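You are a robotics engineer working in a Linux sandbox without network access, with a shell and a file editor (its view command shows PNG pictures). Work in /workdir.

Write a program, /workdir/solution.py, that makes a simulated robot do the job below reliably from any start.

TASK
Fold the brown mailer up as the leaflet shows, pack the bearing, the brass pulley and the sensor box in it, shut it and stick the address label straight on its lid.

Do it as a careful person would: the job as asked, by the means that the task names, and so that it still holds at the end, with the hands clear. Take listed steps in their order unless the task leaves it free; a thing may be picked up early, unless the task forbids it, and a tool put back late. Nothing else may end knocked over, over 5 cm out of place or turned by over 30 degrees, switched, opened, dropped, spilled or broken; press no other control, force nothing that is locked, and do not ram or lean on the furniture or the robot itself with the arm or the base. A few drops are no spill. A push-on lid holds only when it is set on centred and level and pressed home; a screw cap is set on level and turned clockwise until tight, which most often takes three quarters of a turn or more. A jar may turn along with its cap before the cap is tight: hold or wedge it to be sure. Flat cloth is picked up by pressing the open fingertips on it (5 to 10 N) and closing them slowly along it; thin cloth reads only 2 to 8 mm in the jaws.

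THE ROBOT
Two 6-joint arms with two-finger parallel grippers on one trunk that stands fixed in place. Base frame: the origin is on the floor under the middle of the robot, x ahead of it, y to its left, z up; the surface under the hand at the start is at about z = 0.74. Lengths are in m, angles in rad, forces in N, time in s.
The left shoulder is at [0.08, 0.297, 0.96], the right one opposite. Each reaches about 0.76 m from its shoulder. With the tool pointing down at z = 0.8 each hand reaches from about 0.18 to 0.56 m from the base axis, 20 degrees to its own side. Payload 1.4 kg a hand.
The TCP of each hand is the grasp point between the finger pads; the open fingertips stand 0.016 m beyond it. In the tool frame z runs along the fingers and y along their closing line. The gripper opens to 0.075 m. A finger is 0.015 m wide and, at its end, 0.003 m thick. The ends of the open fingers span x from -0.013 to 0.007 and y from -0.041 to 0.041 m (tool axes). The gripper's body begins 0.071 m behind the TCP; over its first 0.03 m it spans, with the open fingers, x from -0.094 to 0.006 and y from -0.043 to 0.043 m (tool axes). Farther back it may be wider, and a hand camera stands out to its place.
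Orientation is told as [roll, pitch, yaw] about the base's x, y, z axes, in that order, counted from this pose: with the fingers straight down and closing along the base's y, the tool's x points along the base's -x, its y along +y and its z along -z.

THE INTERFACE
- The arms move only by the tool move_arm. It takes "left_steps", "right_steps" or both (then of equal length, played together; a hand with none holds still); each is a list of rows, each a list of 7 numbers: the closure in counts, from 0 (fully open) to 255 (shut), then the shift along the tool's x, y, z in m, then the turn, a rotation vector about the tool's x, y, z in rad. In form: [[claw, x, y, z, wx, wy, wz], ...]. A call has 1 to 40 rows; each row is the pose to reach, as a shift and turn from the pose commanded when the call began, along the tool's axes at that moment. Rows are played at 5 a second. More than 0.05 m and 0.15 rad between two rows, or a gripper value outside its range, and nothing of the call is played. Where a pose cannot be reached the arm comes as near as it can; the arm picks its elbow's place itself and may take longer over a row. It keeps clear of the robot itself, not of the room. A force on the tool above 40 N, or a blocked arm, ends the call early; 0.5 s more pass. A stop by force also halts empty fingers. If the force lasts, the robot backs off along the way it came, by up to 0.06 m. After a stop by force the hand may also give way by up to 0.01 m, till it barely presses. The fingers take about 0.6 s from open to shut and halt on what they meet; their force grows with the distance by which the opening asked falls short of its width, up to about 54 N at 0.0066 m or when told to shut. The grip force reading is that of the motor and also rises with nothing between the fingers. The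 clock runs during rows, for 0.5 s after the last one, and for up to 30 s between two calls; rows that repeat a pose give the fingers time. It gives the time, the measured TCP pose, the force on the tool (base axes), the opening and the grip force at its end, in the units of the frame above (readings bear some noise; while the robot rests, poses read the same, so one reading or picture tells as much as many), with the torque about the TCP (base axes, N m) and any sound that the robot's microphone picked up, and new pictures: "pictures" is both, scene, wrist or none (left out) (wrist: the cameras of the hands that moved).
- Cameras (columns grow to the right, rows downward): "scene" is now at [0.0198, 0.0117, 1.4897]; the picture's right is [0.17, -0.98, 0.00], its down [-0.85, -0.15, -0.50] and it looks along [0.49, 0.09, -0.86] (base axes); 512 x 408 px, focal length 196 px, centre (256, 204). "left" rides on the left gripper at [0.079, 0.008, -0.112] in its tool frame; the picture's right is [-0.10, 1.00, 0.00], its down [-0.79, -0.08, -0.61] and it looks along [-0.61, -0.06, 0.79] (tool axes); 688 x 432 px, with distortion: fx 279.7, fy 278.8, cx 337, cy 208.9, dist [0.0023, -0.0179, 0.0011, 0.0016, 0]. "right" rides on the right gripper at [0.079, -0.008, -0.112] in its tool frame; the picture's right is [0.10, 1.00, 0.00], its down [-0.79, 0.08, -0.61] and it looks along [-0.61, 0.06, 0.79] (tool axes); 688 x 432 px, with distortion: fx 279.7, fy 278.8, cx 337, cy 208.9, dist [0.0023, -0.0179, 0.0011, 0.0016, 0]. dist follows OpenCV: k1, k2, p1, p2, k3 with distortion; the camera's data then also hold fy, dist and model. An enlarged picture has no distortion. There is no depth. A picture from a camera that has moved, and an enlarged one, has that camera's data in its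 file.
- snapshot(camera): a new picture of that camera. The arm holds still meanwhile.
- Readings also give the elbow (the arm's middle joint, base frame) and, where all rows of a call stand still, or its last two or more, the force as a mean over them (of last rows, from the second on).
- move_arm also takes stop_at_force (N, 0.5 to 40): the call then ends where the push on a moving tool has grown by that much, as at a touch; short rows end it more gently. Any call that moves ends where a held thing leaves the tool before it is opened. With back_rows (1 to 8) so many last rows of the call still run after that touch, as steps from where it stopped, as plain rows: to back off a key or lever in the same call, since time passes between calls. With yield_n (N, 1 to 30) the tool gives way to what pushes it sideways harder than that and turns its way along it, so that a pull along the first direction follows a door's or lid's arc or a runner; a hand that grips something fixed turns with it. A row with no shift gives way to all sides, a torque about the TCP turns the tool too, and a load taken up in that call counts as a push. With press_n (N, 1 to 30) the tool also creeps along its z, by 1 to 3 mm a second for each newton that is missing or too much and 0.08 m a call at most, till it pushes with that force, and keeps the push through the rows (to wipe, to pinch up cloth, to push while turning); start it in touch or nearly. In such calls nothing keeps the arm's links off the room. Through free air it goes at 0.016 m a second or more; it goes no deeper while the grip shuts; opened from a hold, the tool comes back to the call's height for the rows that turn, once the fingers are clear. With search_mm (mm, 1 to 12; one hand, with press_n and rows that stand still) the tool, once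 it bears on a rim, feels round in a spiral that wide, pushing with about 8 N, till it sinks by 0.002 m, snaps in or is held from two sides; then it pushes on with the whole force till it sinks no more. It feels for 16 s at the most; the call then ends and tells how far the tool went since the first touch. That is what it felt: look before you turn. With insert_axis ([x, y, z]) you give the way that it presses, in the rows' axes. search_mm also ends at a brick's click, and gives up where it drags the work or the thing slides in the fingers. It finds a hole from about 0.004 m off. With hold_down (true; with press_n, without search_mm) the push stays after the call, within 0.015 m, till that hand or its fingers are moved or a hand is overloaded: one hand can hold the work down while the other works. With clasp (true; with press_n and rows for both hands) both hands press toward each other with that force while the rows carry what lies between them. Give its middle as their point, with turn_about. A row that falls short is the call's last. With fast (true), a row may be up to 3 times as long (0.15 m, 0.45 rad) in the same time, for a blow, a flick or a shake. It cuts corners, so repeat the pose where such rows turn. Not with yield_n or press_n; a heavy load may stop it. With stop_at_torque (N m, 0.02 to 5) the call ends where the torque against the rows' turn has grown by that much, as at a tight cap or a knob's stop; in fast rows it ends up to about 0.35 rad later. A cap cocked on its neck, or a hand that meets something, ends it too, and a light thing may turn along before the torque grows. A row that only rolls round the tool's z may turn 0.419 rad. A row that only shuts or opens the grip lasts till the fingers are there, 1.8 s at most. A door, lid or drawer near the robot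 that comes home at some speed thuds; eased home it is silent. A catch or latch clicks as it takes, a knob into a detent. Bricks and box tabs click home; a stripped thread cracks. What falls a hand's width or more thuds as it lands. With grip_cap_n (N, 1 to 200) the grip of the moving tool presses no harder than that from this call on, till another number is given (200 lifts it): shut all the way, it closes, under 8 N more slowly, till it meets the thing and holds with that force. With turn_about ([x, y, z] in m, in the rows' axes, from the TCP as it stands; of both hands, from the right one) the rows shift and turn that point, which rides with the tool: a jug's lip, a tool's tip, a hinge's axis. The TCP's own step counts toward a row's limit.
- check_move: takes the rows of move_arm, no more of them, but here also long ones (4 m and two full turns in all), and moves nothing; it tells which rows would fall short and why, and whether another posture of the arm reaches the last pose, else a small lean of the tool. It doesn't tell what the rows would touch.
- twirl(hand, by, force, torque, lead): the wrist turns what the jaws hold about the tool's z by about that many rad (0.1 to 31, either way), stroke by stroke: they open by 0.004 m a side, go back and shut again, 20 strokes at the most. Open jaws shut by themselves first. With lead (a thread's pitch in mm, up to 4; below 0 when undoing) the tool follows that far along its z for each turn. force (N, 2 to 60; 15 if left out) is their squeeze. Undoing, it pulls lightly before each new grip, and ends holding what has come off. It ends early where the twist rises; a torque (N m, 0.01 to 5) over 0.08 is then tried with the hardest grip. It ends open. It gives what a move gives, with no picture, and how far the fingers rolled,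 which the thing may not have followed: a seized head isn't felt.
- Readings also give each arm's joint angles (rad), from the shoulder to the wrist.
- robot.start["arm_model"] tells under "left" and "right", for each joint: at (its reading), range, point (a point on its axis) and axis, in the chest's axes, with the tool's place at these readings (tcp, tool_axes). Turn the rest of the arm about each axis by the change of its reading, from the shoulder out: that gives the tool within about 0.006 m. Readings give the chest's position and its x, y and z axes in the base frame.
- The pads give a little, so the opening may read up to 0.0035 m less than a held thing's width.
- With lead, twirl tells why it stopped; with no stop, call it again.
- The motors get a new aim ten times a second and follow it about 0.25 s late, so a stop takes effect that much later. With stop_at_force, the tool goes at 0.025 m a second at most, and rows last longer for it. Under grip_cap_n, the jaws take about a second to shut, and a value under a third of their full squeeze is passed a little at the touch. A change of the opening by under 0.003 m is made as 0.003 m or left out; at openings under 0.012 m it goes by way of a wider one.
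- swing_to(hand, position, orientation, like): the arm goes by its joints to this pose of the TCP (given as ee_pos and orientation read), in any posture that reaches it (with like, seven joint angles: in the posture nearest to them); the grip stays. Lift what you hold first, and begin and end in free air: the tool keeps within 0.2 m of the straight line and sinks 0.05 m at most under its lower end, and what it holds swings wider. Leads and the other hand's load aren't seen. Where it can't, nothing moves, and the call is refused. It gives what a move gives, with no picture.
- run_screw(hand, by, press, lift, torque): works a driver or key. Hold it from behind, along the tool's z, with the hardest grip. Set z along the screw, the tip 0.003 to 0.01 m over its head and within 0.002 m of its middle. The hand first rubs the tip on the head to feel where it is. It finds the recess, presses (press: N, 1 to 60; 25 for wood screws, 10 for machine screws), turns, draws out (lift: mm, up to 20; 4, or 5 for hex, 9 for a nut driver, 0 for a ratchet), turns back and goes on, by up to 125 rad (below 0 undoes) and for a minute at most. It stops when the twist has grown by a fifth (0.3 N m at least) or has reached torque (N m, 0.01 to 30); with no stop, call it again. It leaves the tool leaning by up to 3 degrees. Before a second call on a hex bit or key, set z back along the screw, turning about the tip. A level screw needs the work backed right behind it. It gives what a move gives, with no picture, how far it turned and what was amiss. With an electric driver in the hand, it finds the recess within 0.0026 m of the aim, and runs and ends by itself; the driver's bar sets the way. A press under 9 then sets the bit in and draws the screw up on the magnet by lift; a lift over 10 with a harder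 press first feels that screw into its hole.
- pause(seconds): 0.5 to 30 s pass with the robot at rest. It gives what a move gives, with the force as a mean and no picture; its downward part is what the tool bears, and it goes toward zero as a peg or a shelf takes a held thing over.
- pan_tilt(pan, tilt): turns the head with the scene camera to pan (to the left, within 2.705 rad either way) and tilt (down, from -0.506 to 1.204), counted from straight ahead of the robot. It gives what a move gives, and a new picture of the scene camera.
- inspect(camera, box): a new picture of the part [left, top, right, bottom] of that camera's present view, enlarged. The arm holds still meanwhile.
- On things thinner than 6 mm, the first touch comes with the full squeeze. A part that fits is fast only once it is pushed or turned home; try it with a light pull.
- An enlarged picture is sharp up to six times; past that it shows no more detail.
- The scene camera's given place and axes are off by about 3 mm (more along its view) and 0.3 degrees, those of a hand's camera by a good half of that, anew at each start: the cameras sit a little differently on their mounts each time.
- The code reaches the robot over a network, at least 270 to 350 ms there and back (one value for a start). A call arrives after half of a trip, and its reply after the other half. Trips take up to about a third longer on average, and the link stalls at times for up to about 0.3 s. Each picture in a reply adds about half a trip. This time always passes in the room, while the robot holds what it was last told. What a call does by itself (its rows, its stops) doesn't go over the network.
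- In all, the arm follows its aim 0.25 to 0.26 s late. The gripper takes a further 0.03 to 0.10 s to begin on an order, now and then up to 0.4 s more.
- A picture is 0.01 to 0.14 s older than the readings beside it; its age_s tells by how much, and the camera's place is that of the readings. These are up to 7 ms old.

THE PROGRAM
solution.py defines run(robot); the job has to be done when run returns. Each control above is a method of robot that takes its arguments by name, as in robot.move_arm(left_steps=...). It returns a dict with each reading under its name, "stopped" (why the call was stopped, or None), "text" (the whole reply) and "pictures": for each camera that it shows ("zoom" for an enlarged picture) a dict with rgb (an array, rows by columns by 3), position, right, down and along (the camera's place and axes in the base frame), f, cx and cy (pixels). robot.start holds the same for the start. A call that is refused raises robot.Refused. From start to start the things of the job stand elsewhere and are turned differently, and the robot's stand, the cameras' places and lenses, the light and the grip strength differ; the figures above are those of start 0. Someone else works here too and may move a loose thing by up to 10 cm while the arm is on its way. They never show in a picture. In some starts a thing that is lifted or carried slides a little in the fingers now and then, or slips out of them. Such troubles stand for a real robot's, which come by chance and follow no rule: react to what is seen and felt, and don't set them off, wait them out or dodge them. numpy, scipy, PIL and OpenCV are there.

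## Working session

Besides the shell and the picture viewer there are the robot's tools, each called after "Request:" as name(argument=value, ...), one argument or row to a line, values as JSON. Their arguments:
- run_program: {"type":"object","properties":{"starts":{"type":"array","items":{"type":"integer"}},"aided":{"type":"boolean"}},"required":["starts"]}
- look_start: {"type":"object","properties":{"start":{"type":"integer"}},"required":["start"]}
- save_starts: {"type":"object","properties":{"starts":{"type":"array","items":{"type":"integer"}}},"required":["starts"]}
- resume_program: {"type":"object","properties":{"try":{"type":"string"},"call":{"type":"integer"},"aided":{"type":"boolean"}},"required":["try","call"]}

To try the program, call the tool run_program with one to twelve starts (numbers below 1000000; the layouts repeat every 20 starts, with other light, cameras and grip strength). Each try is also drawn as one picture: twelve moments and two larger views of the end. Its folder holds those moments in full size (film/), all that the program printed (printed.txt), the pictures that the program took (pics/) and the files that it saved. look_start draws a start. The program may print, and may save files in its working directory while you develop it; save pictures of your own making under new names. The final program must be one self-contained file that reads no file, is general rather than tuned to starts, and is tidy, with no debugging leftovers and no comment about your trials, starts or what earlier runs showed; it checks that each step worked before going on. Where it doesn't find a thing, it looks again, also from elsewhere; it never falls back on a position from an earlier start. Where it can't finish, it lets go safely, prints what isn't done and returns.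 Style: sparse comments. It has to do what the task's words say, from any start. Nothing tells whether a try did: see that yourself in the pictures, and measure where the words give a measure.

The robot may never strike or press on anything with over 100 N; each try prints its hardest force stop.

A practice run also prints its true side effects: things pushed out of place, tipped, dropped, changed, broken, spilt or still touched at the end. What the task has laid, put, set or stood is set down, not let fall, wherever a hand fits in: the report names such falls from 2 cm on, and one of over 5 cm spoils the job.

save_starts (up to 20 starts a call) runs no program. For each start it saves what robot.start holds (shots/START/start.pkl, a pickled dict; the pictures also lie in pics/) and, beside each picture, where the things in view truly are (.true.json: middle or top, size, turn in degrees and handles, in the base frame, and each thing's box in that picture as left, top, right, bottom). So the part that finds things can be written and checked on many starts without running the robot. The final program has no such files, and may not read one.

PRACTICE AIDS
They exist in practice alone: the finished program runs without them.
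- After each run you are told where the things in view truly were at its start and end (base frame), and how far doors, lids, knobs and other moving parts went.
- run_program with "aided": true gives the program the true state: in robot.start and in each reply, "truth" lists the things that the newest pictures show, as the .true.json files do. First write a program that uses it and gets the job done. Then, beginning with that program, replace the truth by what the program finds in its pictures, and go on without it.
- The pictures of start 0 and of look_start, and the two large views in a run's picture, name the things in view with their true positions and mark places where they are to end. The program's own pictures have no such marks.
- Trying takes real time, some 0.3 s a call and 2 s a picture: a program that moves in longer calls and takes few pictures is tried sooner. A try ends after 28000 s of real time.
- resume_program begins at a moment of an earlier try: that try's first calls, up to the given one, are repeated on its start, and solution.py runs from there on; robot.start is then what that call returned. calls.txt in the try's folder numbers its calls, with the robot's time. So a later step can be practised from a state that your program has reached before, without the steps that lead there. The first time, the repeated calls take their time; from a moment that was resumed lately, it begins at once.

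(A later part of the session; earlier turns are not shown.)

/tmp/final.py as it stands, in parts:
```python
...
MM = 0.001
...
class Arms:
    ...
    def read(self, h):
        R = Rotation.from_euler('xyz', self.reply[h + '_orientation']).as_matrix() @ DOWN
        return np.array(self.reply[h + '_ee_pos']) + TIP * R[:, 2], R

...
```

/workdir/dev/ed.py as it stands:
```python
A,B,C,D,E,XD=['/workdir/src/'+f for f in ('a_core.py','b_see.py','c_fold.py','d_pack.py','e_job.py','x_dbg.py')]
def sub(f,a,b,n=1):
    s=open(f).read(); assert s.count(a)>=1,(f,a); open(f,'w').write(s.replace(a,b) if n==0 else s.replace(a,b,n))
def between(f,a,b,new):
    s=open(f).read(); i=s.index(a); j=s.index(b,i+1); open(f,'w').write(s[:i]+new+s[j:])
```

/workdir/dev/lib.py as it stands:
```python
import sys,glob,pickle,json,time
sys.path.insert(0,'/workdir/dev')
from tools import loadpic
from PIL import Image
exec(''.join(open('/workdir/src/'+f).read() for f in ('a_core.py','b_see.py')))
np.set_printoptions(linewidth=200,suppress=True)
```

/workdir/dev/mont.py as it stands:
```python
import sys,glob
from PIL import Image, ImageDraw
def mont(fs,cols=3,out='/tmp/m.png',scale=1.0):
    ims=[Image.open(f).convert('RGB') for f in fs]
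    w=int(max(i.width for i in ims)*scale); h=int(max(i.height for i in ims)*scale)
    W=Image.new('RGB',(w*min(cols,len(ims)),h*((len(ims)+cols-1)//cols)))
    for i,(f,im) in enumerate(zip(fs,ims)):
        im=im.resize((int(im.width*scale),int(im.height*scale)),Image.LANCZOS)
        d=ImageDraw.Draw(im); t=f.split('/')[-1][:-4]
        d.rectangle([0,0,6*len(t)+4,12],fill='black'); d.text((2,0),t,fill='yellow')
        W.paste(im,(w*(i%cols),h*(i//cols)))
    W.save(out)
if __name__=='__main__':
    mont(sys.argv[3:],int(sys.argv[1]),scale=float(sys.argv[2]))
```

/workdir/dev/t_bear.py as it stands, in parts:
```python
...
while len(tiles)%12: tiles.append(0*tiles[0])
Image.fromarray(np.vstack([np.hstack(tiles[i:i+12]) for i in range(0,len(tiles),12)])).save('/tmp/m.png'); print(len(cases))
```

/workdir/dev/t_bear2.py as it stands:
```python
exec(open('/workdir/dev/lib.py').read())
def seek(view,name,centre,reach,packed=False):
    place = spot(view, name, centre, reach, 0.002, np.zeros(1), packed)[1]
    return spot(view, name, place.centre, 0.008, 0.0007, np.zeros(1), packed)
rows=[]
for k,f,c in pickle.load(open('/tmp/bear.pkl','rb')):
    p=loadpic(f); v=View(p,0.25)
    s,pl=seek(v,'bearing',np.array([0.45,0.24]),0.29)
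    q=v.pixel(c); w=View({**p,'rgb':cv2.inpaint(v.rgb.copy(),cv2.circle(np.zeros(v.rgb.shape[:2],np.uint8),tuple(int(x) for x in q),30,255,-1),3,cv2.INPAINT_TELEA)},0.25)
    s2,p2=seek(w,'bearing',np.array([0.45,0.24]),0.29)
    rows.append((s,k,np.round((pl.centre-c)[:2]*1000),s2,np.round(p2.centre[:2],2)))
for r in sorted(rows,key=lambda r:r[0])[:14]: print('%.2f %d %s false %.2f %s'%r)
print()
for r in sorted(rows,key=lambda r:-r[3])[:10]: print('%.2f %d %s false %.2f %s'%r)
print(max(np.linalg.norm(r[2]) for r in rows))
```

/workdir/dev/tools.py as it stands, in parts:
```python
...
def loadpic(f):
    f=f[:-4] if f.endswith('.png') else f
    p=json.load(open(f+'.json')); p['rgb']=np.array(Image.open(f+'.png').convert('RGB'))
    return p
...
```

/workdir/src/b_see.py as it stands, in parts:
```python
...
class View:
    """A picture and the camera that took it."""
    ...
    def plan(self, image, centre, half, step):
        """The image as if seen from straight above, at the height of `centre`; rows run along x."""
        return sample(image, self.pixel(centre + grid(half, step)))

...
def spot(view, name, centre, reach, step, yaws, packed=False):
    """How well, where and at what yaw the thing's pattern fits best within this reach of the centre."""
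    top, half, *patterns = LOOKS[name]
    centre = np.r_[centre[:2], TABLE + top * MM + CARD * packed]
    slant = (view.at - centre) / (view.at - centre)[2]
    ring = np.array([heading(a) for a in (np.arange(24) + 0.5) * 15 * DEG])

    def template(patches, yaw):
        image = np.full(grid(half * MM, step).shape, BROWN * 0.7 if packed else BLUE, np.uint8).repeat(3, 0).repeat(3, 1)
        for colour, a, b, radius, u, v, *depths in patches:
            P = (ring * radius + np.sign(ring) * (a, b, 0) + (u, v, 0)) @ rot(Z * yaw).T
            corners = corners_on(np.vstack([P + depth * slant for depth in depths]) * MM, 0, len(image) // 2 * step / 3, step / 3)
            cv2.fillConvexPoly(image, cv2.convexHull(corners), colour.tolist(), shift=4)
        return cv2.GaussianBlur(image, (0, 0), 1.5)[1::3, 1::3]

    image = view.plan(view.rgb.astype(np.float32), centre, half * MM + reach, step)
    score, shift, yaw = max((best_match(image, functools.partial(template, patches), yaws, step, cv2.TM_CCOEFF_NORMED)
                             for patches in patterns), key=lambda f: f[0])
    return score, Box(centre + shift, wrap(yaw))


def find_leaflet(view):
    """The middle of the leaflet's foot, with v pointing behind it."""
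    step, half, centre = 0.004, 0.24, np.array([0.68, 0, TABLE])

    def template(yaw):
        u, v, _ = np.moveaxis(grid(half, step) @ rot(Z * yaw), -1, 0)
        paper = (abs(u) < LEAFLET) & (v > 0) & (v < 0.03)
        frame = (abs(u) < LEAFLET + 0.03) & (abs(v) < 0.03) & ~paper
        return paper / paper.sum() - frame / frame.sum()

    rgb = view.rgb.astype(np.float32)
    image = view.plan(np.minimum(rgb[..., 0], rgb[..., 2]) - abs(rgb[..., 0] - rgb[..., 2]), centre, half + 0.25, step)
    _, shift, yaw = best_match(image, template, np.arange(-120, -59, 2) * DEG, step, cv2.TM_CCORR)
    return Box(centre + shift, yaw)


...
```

```bash
cd /workdir; cat src/d_pack.py; cat src/a_core.py
```

```text
# ---------------------------------------------------------------- room for the hands

FINGER = ((-4, 6, 2.5, 0), (-15, 6, 4.5, 13), (-27, 6, 6.5, 26), (-45, 7, 13, 43), (-63, 8, 20, 60), (-94, 9, 25, 72))
JAWS = np.array([(x, s * t, -z) for *ends, t, z in FINGER for x in (*ends, sum(ends) / 2) for s in (-1, 1)]) * MM
BODY = np.array([(x, y, z) for x in (68, 97) for y in (-14, 14) for z in (114, 142)] + [(x, 0, 125) for x in (20, 45)]
                + [(x, y, 98) for x in (-94, -44, 6) for y in (-43, 43)]
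                + [(-44 + r * c, r * s, z) for r, z in ((29, 130), (45, 170), (45, 215)) for c, s in map(polar, range(0, 360, 45))]) * [MM, MM, -MM]
PARK = {h: Aim([0.25, 0.5 * SIDE[h], 0.99], DOWN, OPEN) for h in HANDS}
WIDE = {h: Aim([0.12, 0.58 * SIDE[h], 0.99], tool(0.5 * SIDE[h]), OPEN) for h in HANDS}


def hull(a):
    """Points on the hand."""
    return a.p + np.vstack([JAWS + np.sign(JAWS) * Y * a.gap / 2, BODY]) @ a.R.T


class Solid(Box):
    """An upright thing with a rounded rectangle for its foot; sizes are in mm."""

    def __init__(self, centre, yaw, half, radius, top):
        super().__init__(centre, yaw)
        self.half, self.radius, self.top = np.array(half) * MM, radius * MM, top * MM

    def beside(self, P):
        q = abs((P - self.centre) @ self.R)[..., :2] - self.half
        return np.linalg.norm(np.maximum(q, 0), axis=-1) + np.minimum(q.max(-1), 0) - self.radius

    def distance(self, P):
        return np.maximum(self.beside(P), P[..., 2] - TABLE - self.top).min()


TRUNK = [Solid((0, 0), 0, (154, 430), 0, 155)] + [Solid(shoulder(h), 0, (0, 0), 65, 300) for h in HANDS]


def room(h, a, solids):
    """How much room the hand has at this aim, from the things round it, the robot and the ends of its reach."""
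    P = hull(a)
    return min([(inverse(h, a.p, a.R)[1] - 0.06) / 10, P[-len(BODY):, 2].min() - TABLE - 0.005] + [s.distance(P) for s in TRUNK + solids])


def route(h, start, end, height, solids):
    """Aims that lift the hand to this height, or higher where things are in the way, and take it by its joints over the end."""
    def raised(a, height):
        return a.but(Z * max(0, TABLE + height - hull(a)[:, 2].min()), push=0 * Z, twist=0 * Z)

    def across(height):
        a, b = (inverse(h, raised(c, height).p, c.R)[0] for c in (start, end))
        return [raised(Aim(*forward(h, a + (b - a) * t)[:2], end.gap), height) for t in (0.2, 0.4, 0.6, 0.8)]

    def space(height):
        return min([0.01] + [s.distance(hull(a)) for a in across(height) for s in solids]) - height / 50

    height = max(height + np.array([0, 0.025, 0.05, 0.09]), key=space)
    return [start.but(push=0 * Z, twist=0 * Z), raised(start, height)] + across(height) + [raised(end, height)]


def moved(box, P):
    """Carries points from a mailer at the origin to this one."""
    return box.centre + (P - TABLE * Z) @ box.R.T


def rim_points(folds):
    shapes = outlines(Box((0, 0), 0), folds)
    return np.vstack([a + (np.roll(a, -1, 0) - a) * t for a in shapes for t in (0, 1 / 3, 2 / 3)])


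class Rehearsal:
    """Stands in for the arms and notes their aims, to choose a place for the mailer before the steps are taken."""

    def __init__(self, folds, edge, *steps):
        self.aim, self.aims, self.edge = {}, {}, edge
        folder = Folder(self, Box((0, 0), 0))
        self.aim = {h: folder.aside(h) for h in HANDS}
        for step, h in steps:
            step(folder, h)
        self.cloud = np.vstack([rim_points(folds)] + [hull(a) for a in self.aims.values()])

    def go(self, ways, **options):
        for h, way in ways.items():
            self.aims.update({(h, *np.round(a.p / 0.025), *np.round(rotvec(a.R) / 0.25), *np.round(a.push / 8)): a for a in way})
            self.aim[h] = way[-1]
        self.clicked = True

    def pose(self, h):
        return self.aim[h].p, self.aim[h].R

    def gap(self, h):
        return max(self.aim[h].gap, 3 * CARD)

    def settle(self, *hands, **options):
        pass

    def clearance(self, box, solids, front):
        """The room that the mailer and the hands have from the things round them and from the table's edge."""
        P = moved(box, self.cloud)
        return min([box.centre[0] - front - self.edge] + [s.distance(P) for s in TRUNK + solids])

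    def freedom(self, box, arms):
        """The room that the commands have from the robot's body and from the ends of its reach."""
        aims = [(key[0], a.but(p=moved(box, a.p), R=box.R @ a.R, push=box.R @ a.push, twist=box.R @ a.twist)) for key, a in self.aims.items()]
        near = np.vstack([hull(Aim(*arms.command(h, a), a.gap)) for h, a in aims])
        return min([inverse(h, a.p, a.R)[1] / 10 for h, a in aims] + [s.distance(near) for s in TRUNK])

    def best_place(self, x, y, turns, solids, front, arms):
        """The place nearest to x, y that leaves enough room, and that room."""
        best = (-np.inf, None, None)
        shifts = itertools.product(np.arange(-0.06, 0.051, 0.01), np.arange(-0.06, 0.17, 0.02), turns)
        for cost, dx, dy, turn in sorted((np.hypot(dx, dy / 2) / 20 + abs(turn) / 1e4, dx, dy, turn) for dx, dy, turn in shifts):
            box = Box((x + dx, y + dy), (turn - 90) * DEG)
            if 0.018 - cost > best[0] and (space := min(0.018, self.clearance(box, solids, front))) - cost > best[0]:
                space = min(space, self.freedom(box, arms))
                best = max(best, (space - cost, box, space), key=lambda b: b[0])
        return best[1:]


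# ---------------------------------------------------------------- sliding the flat blank

NOTCHES = [(np.array([s * u, v, 0]), np.r_[polar(way), 0] * (s, 1, 0), np.cos(cone * DEG)) for s in (-1, 1)  # place, way out, width
           for u, v, way, cone in ((138, 58, 45, 40), (138, -58, -45, 40), (79, 206, 35, 30))]
MIDDLE, SWEEP = (0, 41), 0.222


def between(a, b, t):
    """The blank part of the way from one place to another."""
    turned = Box((0, 0), a.yaw + (b.yaw - a.yaw) * t)
    return Box(a.at(*MIDDLE) * (1 - t) + b.at(*MIDDLE) * t - turned.at(*MIDDLE), turned.yaw)


def fingertip(h, p, yaw, lean):
    """The aim for a shut fingertip on the table; yaw and lean count from the line to the shoulder."""
    az = np.arctan2(*(p - shoulder(h))[1::-1])
    R = tool(az + yaw * DEG * SIDE[h], -heading(az) + 0.6 * Y * SIDE[h], lean * DEG)
    return Aim(p + Z * MM * (max(4 * R[2, 0], -6 * R[2, 0]) + 2.5 * abs(R[2, 1])), R, 0)


def glide(h, a, way):
    """Near 1 where a fingertip slides freely this way, 0 where friction makes the soft arm dig it in."""
    p, _, points, axes = forward(h, inverse(h, a.p, a.R)[0])
    J = np.cross(axes, p - points)
    give = J.T @ (J[:, 2] / STIFFNESS)
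    return 1 - give @ units(way) / give[2]


def best_cage(path, solids, front):
    """Two opposite notches of the blank for the fingertips, and how to hold the hands, along these places."""
    @functools.cache
    def holds(h, k):
        at, out, _ = NOTCHES[k]
        tips, options = [path[0].at(*at + 20 * out)] + [box.at(*at) for box in path], []
        for pose in itertools.product((-40, 0, 40, 80), (-8, 0, 10, 22, 34)):
            aims = [fingertip(h, p, *pose) for p in tips]
            free = min(glide(h, a, b.p - a.p) for a, b in zip(aims[1:], aims[2:]))
            space = min(0.02, (free - 0.25) / 15, min(p[0] for p in tips) - front - 0.01)
            if space > -0.01:
                space = min(space, *(room(h, a, solids) for a in aims))
            options.append((space - abs(pose[1] - 5) / 1e4 - abs(pose[0]) / 1e5, pose, np.array([hull(a) for a in aims])))
        return sorted(options, key=lambda o: -o[0])[:4]

    best = (-np.inf, None)
    for i, j in itertools.permutations(range(len(NOTCHES)), 2):
        line = unit(NOTCHES[i][0] - NOTCHES[j][0])
        opposed = min(line @ NOTCHES[i][1] - NOTCHES[i][2], -line @ NOTCHES[j][1] - NOTCHES[j][2])
        if opposed > 0 and min(box.R[1] @ line for box in path) > 0.2:
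            for a, b in itertools.product(holds('left', i), holds('right', j)):
                apart = np.linalg.norm(a[2][:, :, None] - b[2][:, None], axis=-1).min()
                score = min(a[0], b[0], (apart - 0.04) / 2) + opposed / 100 + (a[0] + b[0]) / 10
                best = max(best, (score, {'left': (NOTCHES[i][:2], a[1]), 'right': (NOTCHES[j][:2], b[1])}), key=lambda c: c[0])
    return best


# ---------------------------------------------------------------- the parts

SHAPES = {'bearing': ((0, 0), 23.5, 18), 'pulley': ((0, 0), 21, 26), 'sensor box': ((39, 22), 0, 26)}
PACKING = {'bearing': (42, (16, 8), (30, 16), (35, 20), (35, 29)),  # the hand's lean, then the way in the mailer
           'pulley': (23, (-4, -16), (6, -24), (33, -24), (35, -17)),
           'sensor box': (36, (-27, 0), (-27, 2))}


class Part(Solid):
    def __init__(self, name, centre, yaw=0.0):
        super().__init__(centre, yaw, *SHAPES[name])
        self.name, self.width, self.round = name, 2 * (self.half[1] + self.radius), not self.half[0]

    def grip(self, yaw, lean, roll, gap, above=0.0):
        """The aim for jaws round the part, leaning toward the camera and rolled to one side."""
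        R = tool(yaw, -heading(yaw), lean * DEG) @ rot(X * roll * DEG)
        p = self.centre + R @ [2 * MM, 0, 9 * MM]
        p[2] = TABLE + above + (0.004 if self.round else 0.011) + 0.006 * abs(np.sin(lean * DEG)) + abs(roll) * 0.0003
        return Aim(p, R, gap)

    def best_grip(self, solids, leans, askew=False):
        """The room that the left hand has at best, with the yaw, lean, roll and opening for it."""
        turns = range(0, 360, 15) if self.round else [t + k for t in (0, 180) for k in ((0, -28, 28) if askew else (0,))]
        rolls = (0, -14, 14) if askew and not self.round else (0,)
        options = []
        for turn, lean, roll, gap in itertools.product(turns, leans, rolls, (OPEN, self.width + 0.014)):
            grip, skew = (self.yaw + turn * DEG, lean, roll, gap), (not self.round and turn % 180 > 0) + (roll != 0)
            if gap == OPEN or not skew:
                space = min(room('left', self.grip(*grip, z), solids) for z in (0, 0.06))
                options.append((min(space, 0.012) + gap / 4 - abs(lean - leans[0]) / 2e4 - skew / 400 + np.cos(grip[0]) / 1e3, space, grip))
        return max(options)[1:]


def on_label(at, way, slope, gap):
    """The aim for jaws that hold the label's near end by its faces, sloping down that way and a little askew."""
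    across, along = np.cross(Z, way), np.cos(slope * DEG) * way - np.sin(slope * DEG) * Z
    y, z = np.cross(across, along), polar(-30) @ (along, across)
    return Aim(at, np.column_stack([np.cross(y, z), y, z]), gap * MM)
import contextlib
import copy
import functools
import itertools
import re

import cv2
import numpy as np
from scipy.optimize import least_squares
from scipy.spatial.transform import Rotation

X, Y, Z = np.eye(3)
MM = 0.001
DEG = np.pi / 180
TABLE = 0.74
HANDS = ('left', 'right')
SIDE = {'left': 1, 'right': -1}
OTHER = {'left': 'right', 'right': 'left'}


class Failed(Exception):
    pass


# ---------------------------------------------------------------- geometry

DOWN = np.diag([-1.0, 1.0, -1.0])


def rot(v):
    return Rotation.from_rotvec(v).as_matrix()


def rotvec(R):
    return Rotation.from_matrix(R).as_rotvec()


def unit(v):
    return np.asarray(v, float) / np.linalg.norm(v)


def units(V):
    return V / (np.linalg.norm(V, axis=-1, keepdims=True) + 1e-12)


def wrap(a, period=2 * np.pi):
    return (a + period / 2) % period - period / 2


def heading(a):
    return np.array([np.cos(a), np.sin(a), 0.0])


def tool(yaw=0.0, lean=None, by=0.0):
    """Fingers down and turned by yaw, then the hand's body leant toward `lean`."""
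    R = rot(Z * yaw) @ DOWN
    return R if lean is None else rot(np.cross(Z, unit(lean)) * by) @ R


# ---------------------------------------------------------------- arm model

TIP = 0.016
OPEN = 0.075
WRIST = np.array([-0.044, 0.0, -0.1663 - TIP])
UPPER, FORE, CRANK, HAND = 0.264, 0.2522, 0.2402, 0.074
LIMITS = np.array([[-2.58, 3.02], [-1.536, 2.059], [0.035, 3.054],
                   [-1.536, 1.536], [-1.536, 1.536], [-2.059, 2.059]])
STIFFNESS = np.array([70.0, 75.0, 65.0, 10.0, 10.0, 10.0])


def shoulder(h):
    return np.array([0.06, 0.3 * SIDE[h], 0.96])


def forward(h, q):
    """Fingertip place, tool axes, and each joint's point and axis."""
    f = heading(-SIDE[h] * q[0])
    n = np.array([-f[1], f[0], 0.0])

    def link(a):
        return np.sin(a) * f + np.cos(a) * Z

    pitch = q[1] + q[2] + q[3]
    s = shoulder(h) + 0.02 * f
    e = s + UPPER * link(q[1])
    w = e + FORE * link(q[1] + q[2] - CRANK)
    p = w + HAND * link(pitch)
    z = np.cos(q[4]) * link(pitch) + np.sin(q[4]) * n
    a = link(pitch - np.pi / 2)
    x = -np.cos(q[5]) * a - np.sin(q[5]) * np.cross(z, a)
    R = np.column_stack([x, np.cross(z, x), z])
    return p - R @ WRIST, R, np.array([shoulder(h), s, e, w, p, p]), np.array([-SIDE[h] * Z, n, n, n, a, z])


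def inverse(h, p, R):
    """Joint angles and their least margin to a limit (negative: out of reach)."""
    w = p + R @ WRIST - shoulder(h)
    az = np.arctan2(w[1], w[0])
    f = heading(az)
    z = R[:, 2]
    pitch = np.arctan2(z @ f, z[2]) % (2 * np.pi)
    e = np.sin(pitch) * Z - np.cos(pitch) * f
    a = w @ f - 0.02 - HAND * np.sin(pitch), w[2] - HAND * np.cos(pitch)
    d = np.hypot(*a)
    bend = np.arccos(np.clip((d * d - UPPER ** 2 - FORE ** 2) / (2 * UPPER * FORE), -1, 1))
    lift = np.arctan2(*a) - np.arctan2(FORE * np.sin(bend), UPPER + FORE * np.cos(bend))
    q = np.array([-SIDE[h] * az, lift, bend + CRANK, pitch - lift - bend - CRANK,
                  np.arcsin(np.clip(z[1] * f[0] - z[0] * f[1], -1, 1)),
                  np.arctan2(R[:, 1] @ e, -R[:, 0] @ e)])
    return q, min((q - LIMITS[:, 0]).min(), (LIMITS[:, 1] - q).min(), 8 * (UPPER + FORE - d))


class Aim:
    """Where the point between the fingertips is to be, with the opening and the push to exert."""

    def __init__(self, p, R, gap, push=(0, 0, 0), twist=(0, 0, 0)):
        self.p, self.R, self.gap = np.array(p, float), R, gap
        self.push, self.twist = np.array(push, float), np.array(twist, float)

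    def but(self, shift=0.0, **new):
        a = Aim(**{**vars(self), **new})
        a.p = a.p + shift
        return a

    def toward(self, b, t):
        def mix(u, v):
            return u + (v - u) * t
        return Aim(mix(self.p, b.p), self.R @ rot(rotvec(self.R.T @ b.R) * t), mix(self.gap, b.gap),
                   mix(self.push, b.push), mix(self.twist, b.twist))


class Arms:
    """Moves the soft arms in true coordinates, allowing for joint errors and joint springs."""

    def __init__(self, robot):
        self.robot = robot
        self.reply = robot.start
        self.offset = {h: np.zeros(6) for h in HANDS}
        self.trim = {h: np.zeros(6) for h in HANDS}
        self.shift = np.zeros(3)
        self.sent, self.aim = {}, {}
        self.clicked, self.unsure = False, set()
        for h in HANDS:
            self.resync(h, self.gap(h))

    def read(self, h):
        R = Rotation.from_euler('xyz', self.reply[h + '_orientation']).as_matrix() @ DOWN
        return np.array(self.reply[h + '_ee_pos']) + TIP * R[:, 2], R

    def joints(self, h):
        return inverse(h, *self.read(h))[0]

    def pose(self, h):
        p, R = forward(h, self.joints(h) + self.offset[h])[:2]
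        return p + self.shift, R

    def gap(self, h):
        return self.reply[h + '_finger_gap']

    def force(self, h):
        return np.array(self.reply[h + '_ft_force'])

    def resync(self, h, gap):
        self.sent[h] = self.read(h)
        self.aim[h] = Aim(*self.pose(h), gap)
        self.trim[h] = np.zeros(6)

    def command(self, h, a):
        q = inverse(h, a.p - self.shift, a.R)[0]
        p, _, points, axes = forward(h, q)
        load = np.cross(axes, p - points) @ a.push + axes @ a.twist
        q = q - self.offset[h] + self.trim[h] + load / STIFFNESS
        p, R = forward(h, np.clip(q, LIMITS[:, 0] + 0.01, LIMITS[:, 1] - 0.01))[:2]
        return p, R

    def reseat(self, *hands):
        """Rows count from the last command, which a call cut short leaves in doubt; a swing in free air fixes it anew."""
        for h in self.unsure & set(hands):
            self.trim[h] = np.zeros(6)
            p, R = self.command(h, self.aim[h])
            with contextlib.suppress(self.robot.Refused):
                self.reply = self.robot.swing_to(hand=h, position=(p - TIP * R[:, 2]).tolist(),
                                                 orientation=Rotation.from_matrix(R @ DOWN).as_euler('xyz').tolist())
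                self.sent[h] = p, R
                self.unsure.remove(h)

    def count(self, h, a, b, step, turn):
        was, now = self.command(h, a), self.command(h, b)
        n = max(np.linalg.norm(b.p - a.p) / step, np.linalg.norm(now[0] - was[0]) / 0.04,
                np.linalg.norm(rotvec(was[1].T @ now[1])) / turn, np.linalg.norm(b.push - a.push) / 5)
        return max(1, int(np.ceil(n - 1e-6)))

    def plan(self, ways, step, turn):
        """Rows for each hand; ways with equally many aims keep in step."""
        legs = {h: list(zip([self.aim[h]] + way[:-1], way)) for h, way in ways.items()}
        counts = {h: [self.count(h, a, b, step, turn) for a, b in legs[h]] for h in ways}
        if len(set(map(len, ways.values()))) == 1:
            counts = dict.fromkeys(ways, np.max(list(counts.values()), 0))
        rows = {h: [] for h in ways}
        for h in ways:
            p, R = self.sent[h]
            for (a, b), n in zip(legs[h], counts[h]):
                for k in range(1, n + 1):
                    c = a.toward(b, k / n)
                    q, Q = self.command(h, c)
                    spin = rotvec(R.T @ Q)
                    far = np.linalg.norm(q - p) + TIP * np.linalg.norm(spin)
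                    m = int(max(far / 0.048, np.linalg.norm(spin) / 0.145)) + 1
                    rows[h] += [(c, p + (q - p) * j / m, R @ rot(spin * j / m)) for j in range(1, m + 1)]
                    p, R = q, Q
        return rows

    def play(self, rows, pictures, options):
        """Sends the rows; returns how many of them were played before a stop, or None if there was none."""
        n = max(map(len, rows.values()))
        for r in rows.values():
            r += r[-1:] * (n - len(r))
        for i in range(0, n, 40):
            steps = {}
            for h, r in rows.items():
                p, R = self.sent[h]
                steps[h + '_steps'] = [
                    [int(round(255 * np.clip(1 - a.gap / OPEN, 0, 1)))]
                    + (R.T @ (q - TIP * Q[:, 2] - p) + TIP * Z).tolist() + rotvec(R.T @ Q).tolist()
                    for a, q, Q in r[i:i + 40]]
            self.reply = self.robot.move_arm(pictures=pictures if i + 40 >= n else 'none', **steps, **options)
            self.clicked |= 'click' in self.reply['text']
            stop, short = self.reply['stopped'], re.search(r'row (\d+): the arm would meet', self.reply['text'])
            row = re.search(r'row (\d+)', stop or '')
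            last = min(n, i + (int(row[1]) if row else int(short[1]) - 1 if short else 40)) - 1
            if last >= 0:
                for h, r in rows.items():
                    self.aim[h], self.sent[h] = r[last][0], r[last][1:]
            if stop or 'short by' in self.reply['text']:
                self.unsure.update(HANDS)
                print('!!', (stop or '')[:90], last, 'of', n, [l[:5] + l[56:220] for l in self.reply['text'].split('\n') if 'short by' in l])  #DBG
            if stop or short:
                return last
        return None

    def go(self, ways, step=0.035, turn=0.135, pictures='none', resume=2, **options):
        """Plays a list of aims for each hand given; after a stop the pushes are taken up again, a little eased."""
        rows = self.plan(ways, step, turn)
        done = self.play(rows, pictures, options)
        if not self.reply['stopped']:
            return done is None
        hit = [h for h in HANDS if h + ' hand' in self.reply['stopped']]
        was = dict(self.aim)
        for h in HANDS:
            self.resync(h, was[h].gap)
        if not resume:
            return False

        def eased(h, a):
            return a.but(push=a.push * 0.8) if h in hit and np.linalg.norm(a.push) > 9 else a

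        again = {h: [was[h].but(push=was[h].push / 5), eased(h, was[h])] for h in HANDS if h in ways or was[h].push.any()}
        for h in again:
            again[h] += [eased(h, a) for a, _, _ in rows[h][done:]] if h in ways else again[h][-1:] * (max(map(len, rows.values())) - done)
        return self.go(again, step, turn, pictures, resume - 1, **options)

    def settle(self, *hands, within=1.2 * MM, tries=2, **options):
        """Trims away the lag that friction leaves in free air."""
        for _ in range(tries):
            off = [h for h in hands if np.linalg.norm(self.pose(h)[0] - self.aim[h].p) > within]
            if not off:
                return
            for h in off:
                a = self.aim[h]
                lag = inverse(h, a.p - self.shift, a.R)[0] - self.offset[h] - self.joints(h)
                self.trim[h] = np.clip(self.trim[h] + lag, -0.025, 0.025)
            self.go({h: [self.aim[h]] for h in off}, **options)
```

```bash
cd /workdir; cat > /tmp/e.py <<'EOF'
exec(open('/workdir/dev/ed.py').read())
sub(B,"""    image = view.plan(view.rgb.astype(np.float32), centre, half * MM + reach, step)
""","""    rgb = view.rgb.astype(np.float32)
    if name == 'bearing' and not packed:  # brass and card, with the holes in them, count as bare table
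        rgb[cv2.morphologyEx(view.brown, cv2.MORPH_CLOSE, np.ones((15, 15))) > 0] = np.median(rgb[view.brown < 0], axis=0)
    image = view.plan(rgb, centre, half * MM + reach, step)
""")
EOF
python3 /tmp/e.py; python3 dev/t_bear2.py
```

```text
0.76 150 [-5. -3.] false 0.71 [0.52 0.4 ]
0.79 96 [ 3. -6.] false 0.72 [0.28 0.39]
0.80 64 [ 1. -1.] false 0.73 [0.22 0.21]
0.85 76 [ 4. -4.] false 0.73 [0.29 0.39]
0.85 46 [ 0. -3.] false 0.54 [0.45 0.11]
0.85 144 [6. 2.] false 0.64 [0.31 0.35]
0.87 104 [1. 6.] false 0.75 [0.22 0.22]
0.87 41 [-3. -5.] false 0.74 [0.37 0.24]
0.87 169 [4. 2.] false 0.62 [0.38 0.02]
0.88 156 [ 3. -1.] false 0.76 [0.28 0.39]
0.88 125 [-3.  2.] false 0.62 [0.63 0.13]
0.88 67 [-1. -2.] false 0.80 [0.27 0.18]
0.88 116 [5. 6.] false 0.78 [0.28 0.4 ]
0.88 112 [-2. -1.] false 0.80 [0.29 0.27]

0.92 147 [-5.  1.] false 0.82 [0.26 0.18]
0.90 132 [6. 1.] false 0.81 [0.29 0.28]
0.92 87 [-1. -2.] false 0.80 [0.27 0.18]
0.88 67 [-1. -2.] false 0.80 [0.27 0.18]
0.88 112 [-2. -1.] false 0.80 [0.29 0.27]
0.94 60 [-3.  3.] false 0.78 [0.32 0.43]
0.88 116 [5. 6.] false 0.78 [0.28 0.4 ]
0.93 141 [-0. -1.] false 0.78 [0.37 0.24]
0.95 121 [-4. -3.] false 0.77 [0.36 0.24]
0.91 44 [-1.  5.] false 0.77 [0.21 0.22]
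13.038404810405298
```

```bash
cd /workdir; cat > /tmp/t.py <<'EOF'
exec(open('/workdir/dev/lib.py').read())
tiles=[]
F={147:(.26,.18),132:(.29,.28),87:(.27,.18),60:(.32,.43),116:(.28,.4),141:(.37,.24),44:(.21,.22),150:(.52,.4)}
for k,f,c in pickle.load(open('/tmp/bear.pkl','rb')):
    if k in F:
        v=View(loadpic(f),0.25); im=v.plan(v.rgb,np.r_[F[k],.758],0.05,0.0007)[::-1,::-1].copy(); b=v.plan(v.brown,np.r_[F[k],.758],0.05,0.0007)[::-1,::-1]
        cv2.putText(im,str(k),(2,12),0,0.4,(255,255,0)); tiles.append(np.vstack([im,np.repeat(((b+1)*127).astype(np.uint8)[...,None],3,2)]))
Image.fromarray(np.hstack(tiles)).save('/tmp/m.png')
EOF
python3 /tmp/t.py
```

```text
(no output)
```

View /tmp/m.png

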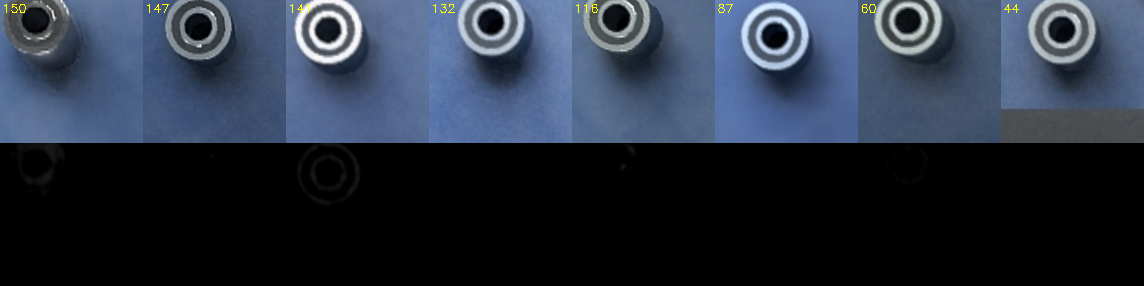

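```bash
cd /workdir; cat > /tmp/e.py <<'EOF'
exec(open('/workdir/dev/ed.py').read())
sub(B,"""    rgb = view.rgb.astype(np.float32)
    if name == 'bearing' and not packed:  # brass and card, with the holes in them, count as bare table
        rgb[cv2.morphologyEx(view.brown, cv2.MORPH_CLOSE, np.ones((15, 15))) > 0] = np.median(rgb[view.brown < 0], axis=0)
    image = view.plan(rgb, centre, half * MM + reach, step)
""","""    image = view.plan(view.rgb.astype(np.float32), centre, half * MM + reach, step)
    image[np.indices(image.shape[:2]).sum(0) % 2 == 0] += 14  # a fine grain, so that faint shadows score low
""")
EOF
python3 /tmp/e.py; python3 dev/t_bear2.py; python3 dev/t_part4.py | sort -k2 | head -14
```

```text
0.74 150 [-5. -3.] false 0.63 [0.52 0.41]
0.77 96 [ 3. -6.] false 0.61 [0.29 0.39]
0.78 64 [ 1. -1.] false 0.63 [0.22 0.21]
0.83 46 [ 0. -3.] false 0.54 [0.67 0.09]
0.83 76 [ 4. -4.] false 0.64 [0.29 0.39]
0.83 41 [-3. -5.] false 0.58 [0.37 0.24]
0.84 144 [6. 2.] false 0.45 [0.22 0.21]
0.85 104 [1. 6.] false 0.66 [0.22 0.22]
0.85 169 [4. 2.] false 0.52 [0.66 0.12]
0.86 67 [-1. -2.] false 0.69 [0.27 0.18]
0.87 156 [ 3. -1.] false 0.69 [0.28 0.39]
0.87 112 [-2. -1.] false 0.73 [0.29 0.27]
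0.87 166 [-2. -1.] false 0.54 [0.67 0.09]
0.87 125 [-3.  2.] false 0.57 [0.53 0.18]

0.92 87 [-1. -2.] false 0.76 [0.27 0.18]
0.89 132 [6. 1.] false 0.74 [0.29 0.28]
0.91 147 [-5.  1.] false 0.73 [0.26 0.18]
0.90 44 [-1.  5.] false 0.73 [0.21 0.22]
0.87 112 [-2. -1.] false 0.73 [0.29 0.27]
0.92 117 [-3. -7.] false 0.72 [0.37 0.1 ]
0.87 116 [5. 6.] false 0.72 [0.28 0.4 ]
0.91 98 [-6.  4.] false 0.71 [0.46 0.15]
0.92 107 [-4. -2.] false 0.71 [0.26 0.18]
0.90 139 [-2. -2.] false 0.70 [0.52 0.26]
13.038404810405298
139 0.76 err [-2. -2.] w 0.15| false 0.58 w 0.02 t 0.52
108 0.77 err [3. 0.] w 0.01| false 0.55 w -0.01 t 0.48
066 0.78 [0.49 0.33 0.74]
122 0.78 err [-2.  5.] w 0.09| false 0.61 w -0.01 t 0.70
108 0.78 err [3. 0.] w 0.02| false 0.55 w -0.01 t 0.47
063 0.79 [0.49 0.33 0.74]
064 0.79 [0.49 0.33 0.74]
107 0.79 err [-3. -2.] w 0.27| false 0.56 w 0.00 t 0.43
107 0.79 err [-3. -2.] w 0.27| false 0.56 w 0.00 t 0.47
100 0.80 err [ 4. -2.] w 0.06| false 0.66 w -0.00 t 0.65
125 0.80 err [-1.  2.] w 0.11| false 0.50 w -0.01 t 0.68
116 0.80 err [7. 6.] w 0.28| false 0.52 w -0.00 t 0.50
116 0.81 err [7. 6.] w 0.28| false 0.51 w 0.00 t 0.53
140 0.82 err [10.  1.] w 0.09| false 0.66 w -0.00 t 0.63
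```

```bash
cd /workdir; ls runs/095_start149/pics | tail -30 | tr '\n' ' '; grep -h -A3 "side ajar" runs/09[45]_*/log.txt | grep -E "side (ajar|up)" | awk '{print}' | cut -c1-90 | paste - - | sort -k4 | cut -c1-190 | head -70
```

```text
122_zoom.json 122_zoom.png 127_zoom.json 127_zoom.png 140_zoom.json 140_zoom.png 146_zoom.json 146_zoom.png 153_zoom.json 153_zoom.png 172_zoom.json 172_zoom.png 175_zoom.json 175_zoom.png 179_zoom.json 179_zoom.png 193_zoom.json 193_zoom.png 200_zoom.json 200_zoom.png 211_zoom.json 211_zoom.png 221_zoom.json 221_zoom.png 231_zoom.json 231_zoom.png 241_zoom.json 241_zoom.png 245_scene.json 245_scene.png 210 [580] side ajar: l(80 -25 77) e(-12 -1 4) g73 F(2 0 0)	211 [584] side up: l(59 -23 69) e(-2 1 1) g73 F(5 -1 0)
240 [652] side ajar: l(81 -25 75) e(-11 -1 4) g73 F(2 0 0)	241 [656] side up: l(50 -11 80) e(-11 13 14) g73 F(2 1 2)
172 [490] side ajar: l(81 -26 76) e(-12 -2 4) g73 F(2 -1 0)	173 [494] side up: l(57 -24 68) e(-4 0 1) g73 F(4 -1 1)
176 [512] side ajar: l(81 -26 81) e(-12 -2 8) g73 F(1 -2 0)	177 [516] side up: l(59 -25 71) e(-1 -1 2) g73 F(4 2 -1)
181 [508] side ajar: l(82 -24 74) e(-10 0 3) g74 F(4 0 1)	182 [512] side up: l(57 -25 66) e(-4 -1 0) g74 F(4 0 0)
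175 [488] side ajar: l(82 -24 76) e(-10 0 5) g74 F(2 0 0)	176 [492] side up: l(58 -23 67) e(-3 1 0) g75 F(3 1 -1)
209 [602] side ajar: l(82 -24 77) e(-11 0 6) g73 F(3 0 1)	210 [606] side up: l(58 -25 65) e(-3 -1 -1) g73 F(4 -1 0)
164 [494] side ajar: l(82 -25 78) e(-11 -1 6) g74 F(1 0 0)	165 [498] side up: l(58 -22 69) e(-3 2 1) g74 F(3 0 -1)
158 [454] side ajar: l(83 -22 76) e(-10 2 3) g73 F(2 0 0)	159 [459] side up: l(58 -23 67) e(-2 1 -1) g73 F(4 0 -1)
193 [557] side ajar: l(84 -24 75) e(-9 1 4) g72 F(3 -1 1)	194 [561] side up: l(57 -24 64) e(-3 0 -2) g73 F(4 0 1)
220 [621] side ajar: l(84 -24 79) e(-9 0 5) g73 F(3 0 2)	221 [625] side up: l(59 -25 68) e(-2 -1 -1) g73 F(3 0 0)
172 [509] side ajar: l(84 -25 79) e(-8 -1 4) g74 F(2 0 0)	173 [514] side up: l(59 -24 69) e(-1 0 -1) g75 F(3 1 0)
188 [557] side ajar: l(85 -24 75) e(-7 0 4) g73 F(4 0 2)	189 [561] side up: l(58 -25 64) e(-3 -1 -2) g73 F(4 1 -1)
193 [556] side ajar: l(85 -26 76) e(-7 -2 2) g74 F(4 0 2)	194 [560] side up: l(59 -27 65) e(-1 -3 -3) g74 F(4 0 0)
159 [477] side ajar: r(74 -26 80) e(-18 -2 9) g75 F(1 0 -1)	160 [481] side up: r(59 -19 68) e(-1 5 1) g75 F(5 -1 -2)
143 [430] side ajar: r(74 -26 83) e(-19 -2 11) g75 F(1 -1 -2)	144 [435] side up: r(59 -21 69) e(-1 3 3) g75 F(6 -1 1)
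132 [403] side ajar: r(74 -29 83) e(-18 -5 12) g73 F(1 0 -1)	133 [408] side up: r(54 -25 74) e(-7 -1 8) g73 F(4 -1 1)
133 [408] side ajar: r(75 -22 82) e(-18 2 11) g73 F(1 -1 0)	134 [412] side up: r(59 -24 68) e(-2 0 3) g73 F(5 -1 1)
146 [443] side ajar: r(76 -21 83) e(-17 3 12) g73 F(2 1 -1)	147 [448] side up: r(57 -22 71) e(-4 2 5) g73 F(5 -1 1)
153 [451] side ajar: r(76 -22 83) e(-17 2 11) g75 F(2 -1 0)	154 [455] side up: r(57 -22 72) e(-3 2 5) g75 F(6 -1 2)
190 [571] side ajar: r(77 -24 80) e(-16 0 9) g75 F(1 0 -1)	191 [575] side up: r(59 -21 69) e(-1 3 3) g75 F(4 0 1)
163 [464] side ajar: r(78 -27 79) e(-15 -3 7) g75 F(0 0 0)	164 [468] side up: r(59 -22 69) e(-2 2 2) g75 F(5 0 1)
141 [416] side ajar: r(78 -29 76) e(-15 -5 4) g75 F(1 0 -1)	142 [421] side up: r(60 -24 66) e(0 0 -1) g75 F(5 0 1)
123 [362] side ajar: r(79 -22 80) e(-13 2 9) g73 F(2 0 1)	124 [366] side up: r(59 -22 67) e(-1 2 1) g73 F(5 1 2)
200 [544] side ajar: r(79 -25 78) e(-13 -1 7) g74 F(2 0 -1)	201 [549] side up: r(58 -24 67) e(-2 0 2) g74 F(3 0 1)
151 [435] side ajar: r(79 -26 76) e(-13 -2 4) g73 F(1 -3 0)	152 [439] side up: r(59 -22 66) e(-1 2 -1) g73 F(5 -1 0)
140 [403] side ajar: r(80 -25 79) e(-13 -1 7) g74 F(1 1 -1)	141 [407] side up: r(54 -11 82) e(-6 13 15) g74 F(4 0 4)
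168 [466] side ajar: r(81 -19 79) e(-11 5 8) g73 F(2 0 0)	169 [470] side up: r(58 -24 68) e(-2 0 2) g74 F(4 -2 -2)
129 [388] side ajar: r(81 -29 72) e(-11 -5 0) g73 F(2 0 -3)	130 [392] side up: r(60 -26 64) e(-1 -2 -3) g73 F(4 -1 -2)
132 [377] side ajar: r(82 -25 79) e(-10 -1 8) g73 F(3 -1 1)	133 [381] side up: r(58 -25 66) e(-2 -1 0) g73 F(4 -1 0)
151 [445] side ajar: r(82 -27 71) e(-10 -3 0) g74 F(2 1 -2)	152 [449] side up: r(59 -24 64) e(-2 0 -1) g74 F(4 0 -1)
135 [387] side ajar: r(83 -25 79) e(-9 -1 7) g73 F(2 0 1)	136 [391] side up: r(59 -25 68) e(-1 -1 1) g74 F(4 0 0)
129 [398] side ajar: r(84 -24 77) e(-8 0 6) g75 F(3 0 1)	130 [402] side up: r(57 -23 66) e(-3 1 0) g75 F(4 0 -1)
136 [408] side ajar: r(86 -26 74) e(-6 -2 4) g74 F(3 2 0)	137 [413] side up: r(59 -23 63) e(-1 1 -2) g74 F(4 -1 -2)
168 [500] side up: l(46 -25 78) e(-14 -1 10) g75 F(0 -1 1)	177 [522] side ajar: l(77 -29 79) e(-16 -5 7) g75 F(1 0 0)
187 [551] side up: l(50 -27 72) e(-11 -3 5) g75 F(1 -1 0)	195 [572] side ajar: l(78 -30 79) e(-15 -6 7) g75 F(1 0 0)
242 [660] side up: l(51 -24 71) e(-9 0 5) g73 F(2 0 -1)	128 [374] side ajar: r(82 -23 78) e(-11 1 7) g73 F(3 0 0)
196 [576] side up: l(51 -27 71) e(-9 -3 4) g75 F(2 0 0)	140 [398] side ajar: r(79 -22 79) e(-13 2 6) g73 F(0 1 0)
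178 [526] side up: l(52 -25 73) e(-8 -1 6) g75 F(5 -3 4)	186 [547] side ajar: l(77 -30 80) e(-16 -6 8) g75 F(2 -1 0)
180 [500] side up: l(55 -25 66) e(-5 -1 0) g73 F(3 0 0)	131 [399] side ajar: r(71 -20 88) e(-22 4 17) g73 F(1 0 1)
167 [497] side up: l(55 -25 66) e(-5 -1 0) g73 F(4 2 -1)	131 [382] side ajar: r(78 -24 77) e(-15 1 7) g73 F(1 0 -1)
209 [558] side up: l(56 -25 69) e(-5 -1 2) g73 F(5 -1 0)	125 [385] side ajar: r(81 -22 81) e(-11 2 8) g73 F(2 0 -1)
182 [512] side up: l(57 -24 63) e(-4 0 -2) g73 F(4 0 -1)	152 [428] side ajar: r(77 -24 76) e(-15 0 5) g74 F(0 2 -2)
192 [534] side up: l(57 -24 68) e(-3 0 1) g75 F(4 -1 -1)	168 [454] side ajar: r(80 -24 76) e(-13 0 5) g73 F(2 -4 0)
171 [491] side up: l(57 -24 69) e(-3 0 1) g73 F(4 -1 2)	
142 [411] side up: r(55 -22 71) e(-5 2 4) g74 F(3 0 -1)	181 [508] side ajar: l(82 -24 73) e(-10 0 3) g73 F(3 0 1)
132 [403] side up: r(57 -22 75) e(-3 2 9) g73 F(8 -2 3)	166 [492] side ajar: l(83 -28 72) e(-10 -4 1) g73 F(1 0 0)
153 [432] side up: r(58 -24 67) e(-3 0 2) g74 F(5 -1 0)	191 [530] side ajar: l(82 -23 78) e(-11 1 6) g74 F(3 2 0)
141 [402] side up: r(59 -18 67) e(-2 6 -1) g73 F(5 0 0)	179 [496] side ajar: l(82 -23 76) e(-11 1 5) g73 F(3 0 1)
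129 [378] side up: r(59 -25 66) e(-2 -1 0) g73 F(6 -2 1)	170 [487] side ajar: l(79 -25 78) e(-14 -1 5) g73 F(1 0 -3)
126 [389] side up: r(59 -25 69) e(-2 -1 1) g73 F(6 -1 1)	167 [496] side ajar: l(79 -25 80) e(-14 -1 7) g75 F(1 0 0)
169 [458] side up: r(60 -24 64) e(-1 0 -2) g73 F(6 1 1)	208 [554] side ajar: l(82 -23 78) e(-10 1 7) g73 F(2 0 1)
132 [386] side up: r(93 -16 49) e(33 8 -15) g74 F(16 -1 6)	133 [390] side up: r(55 -24 68) e(-5 0 3) g73 F(3 0 1)
```

```bash
cd /workdir; python3 dev/mont.py 3 0.85 runs/095_start149/pics/{179,193,200,211,221,241}_zoom.png
```

```text
(no output)
```

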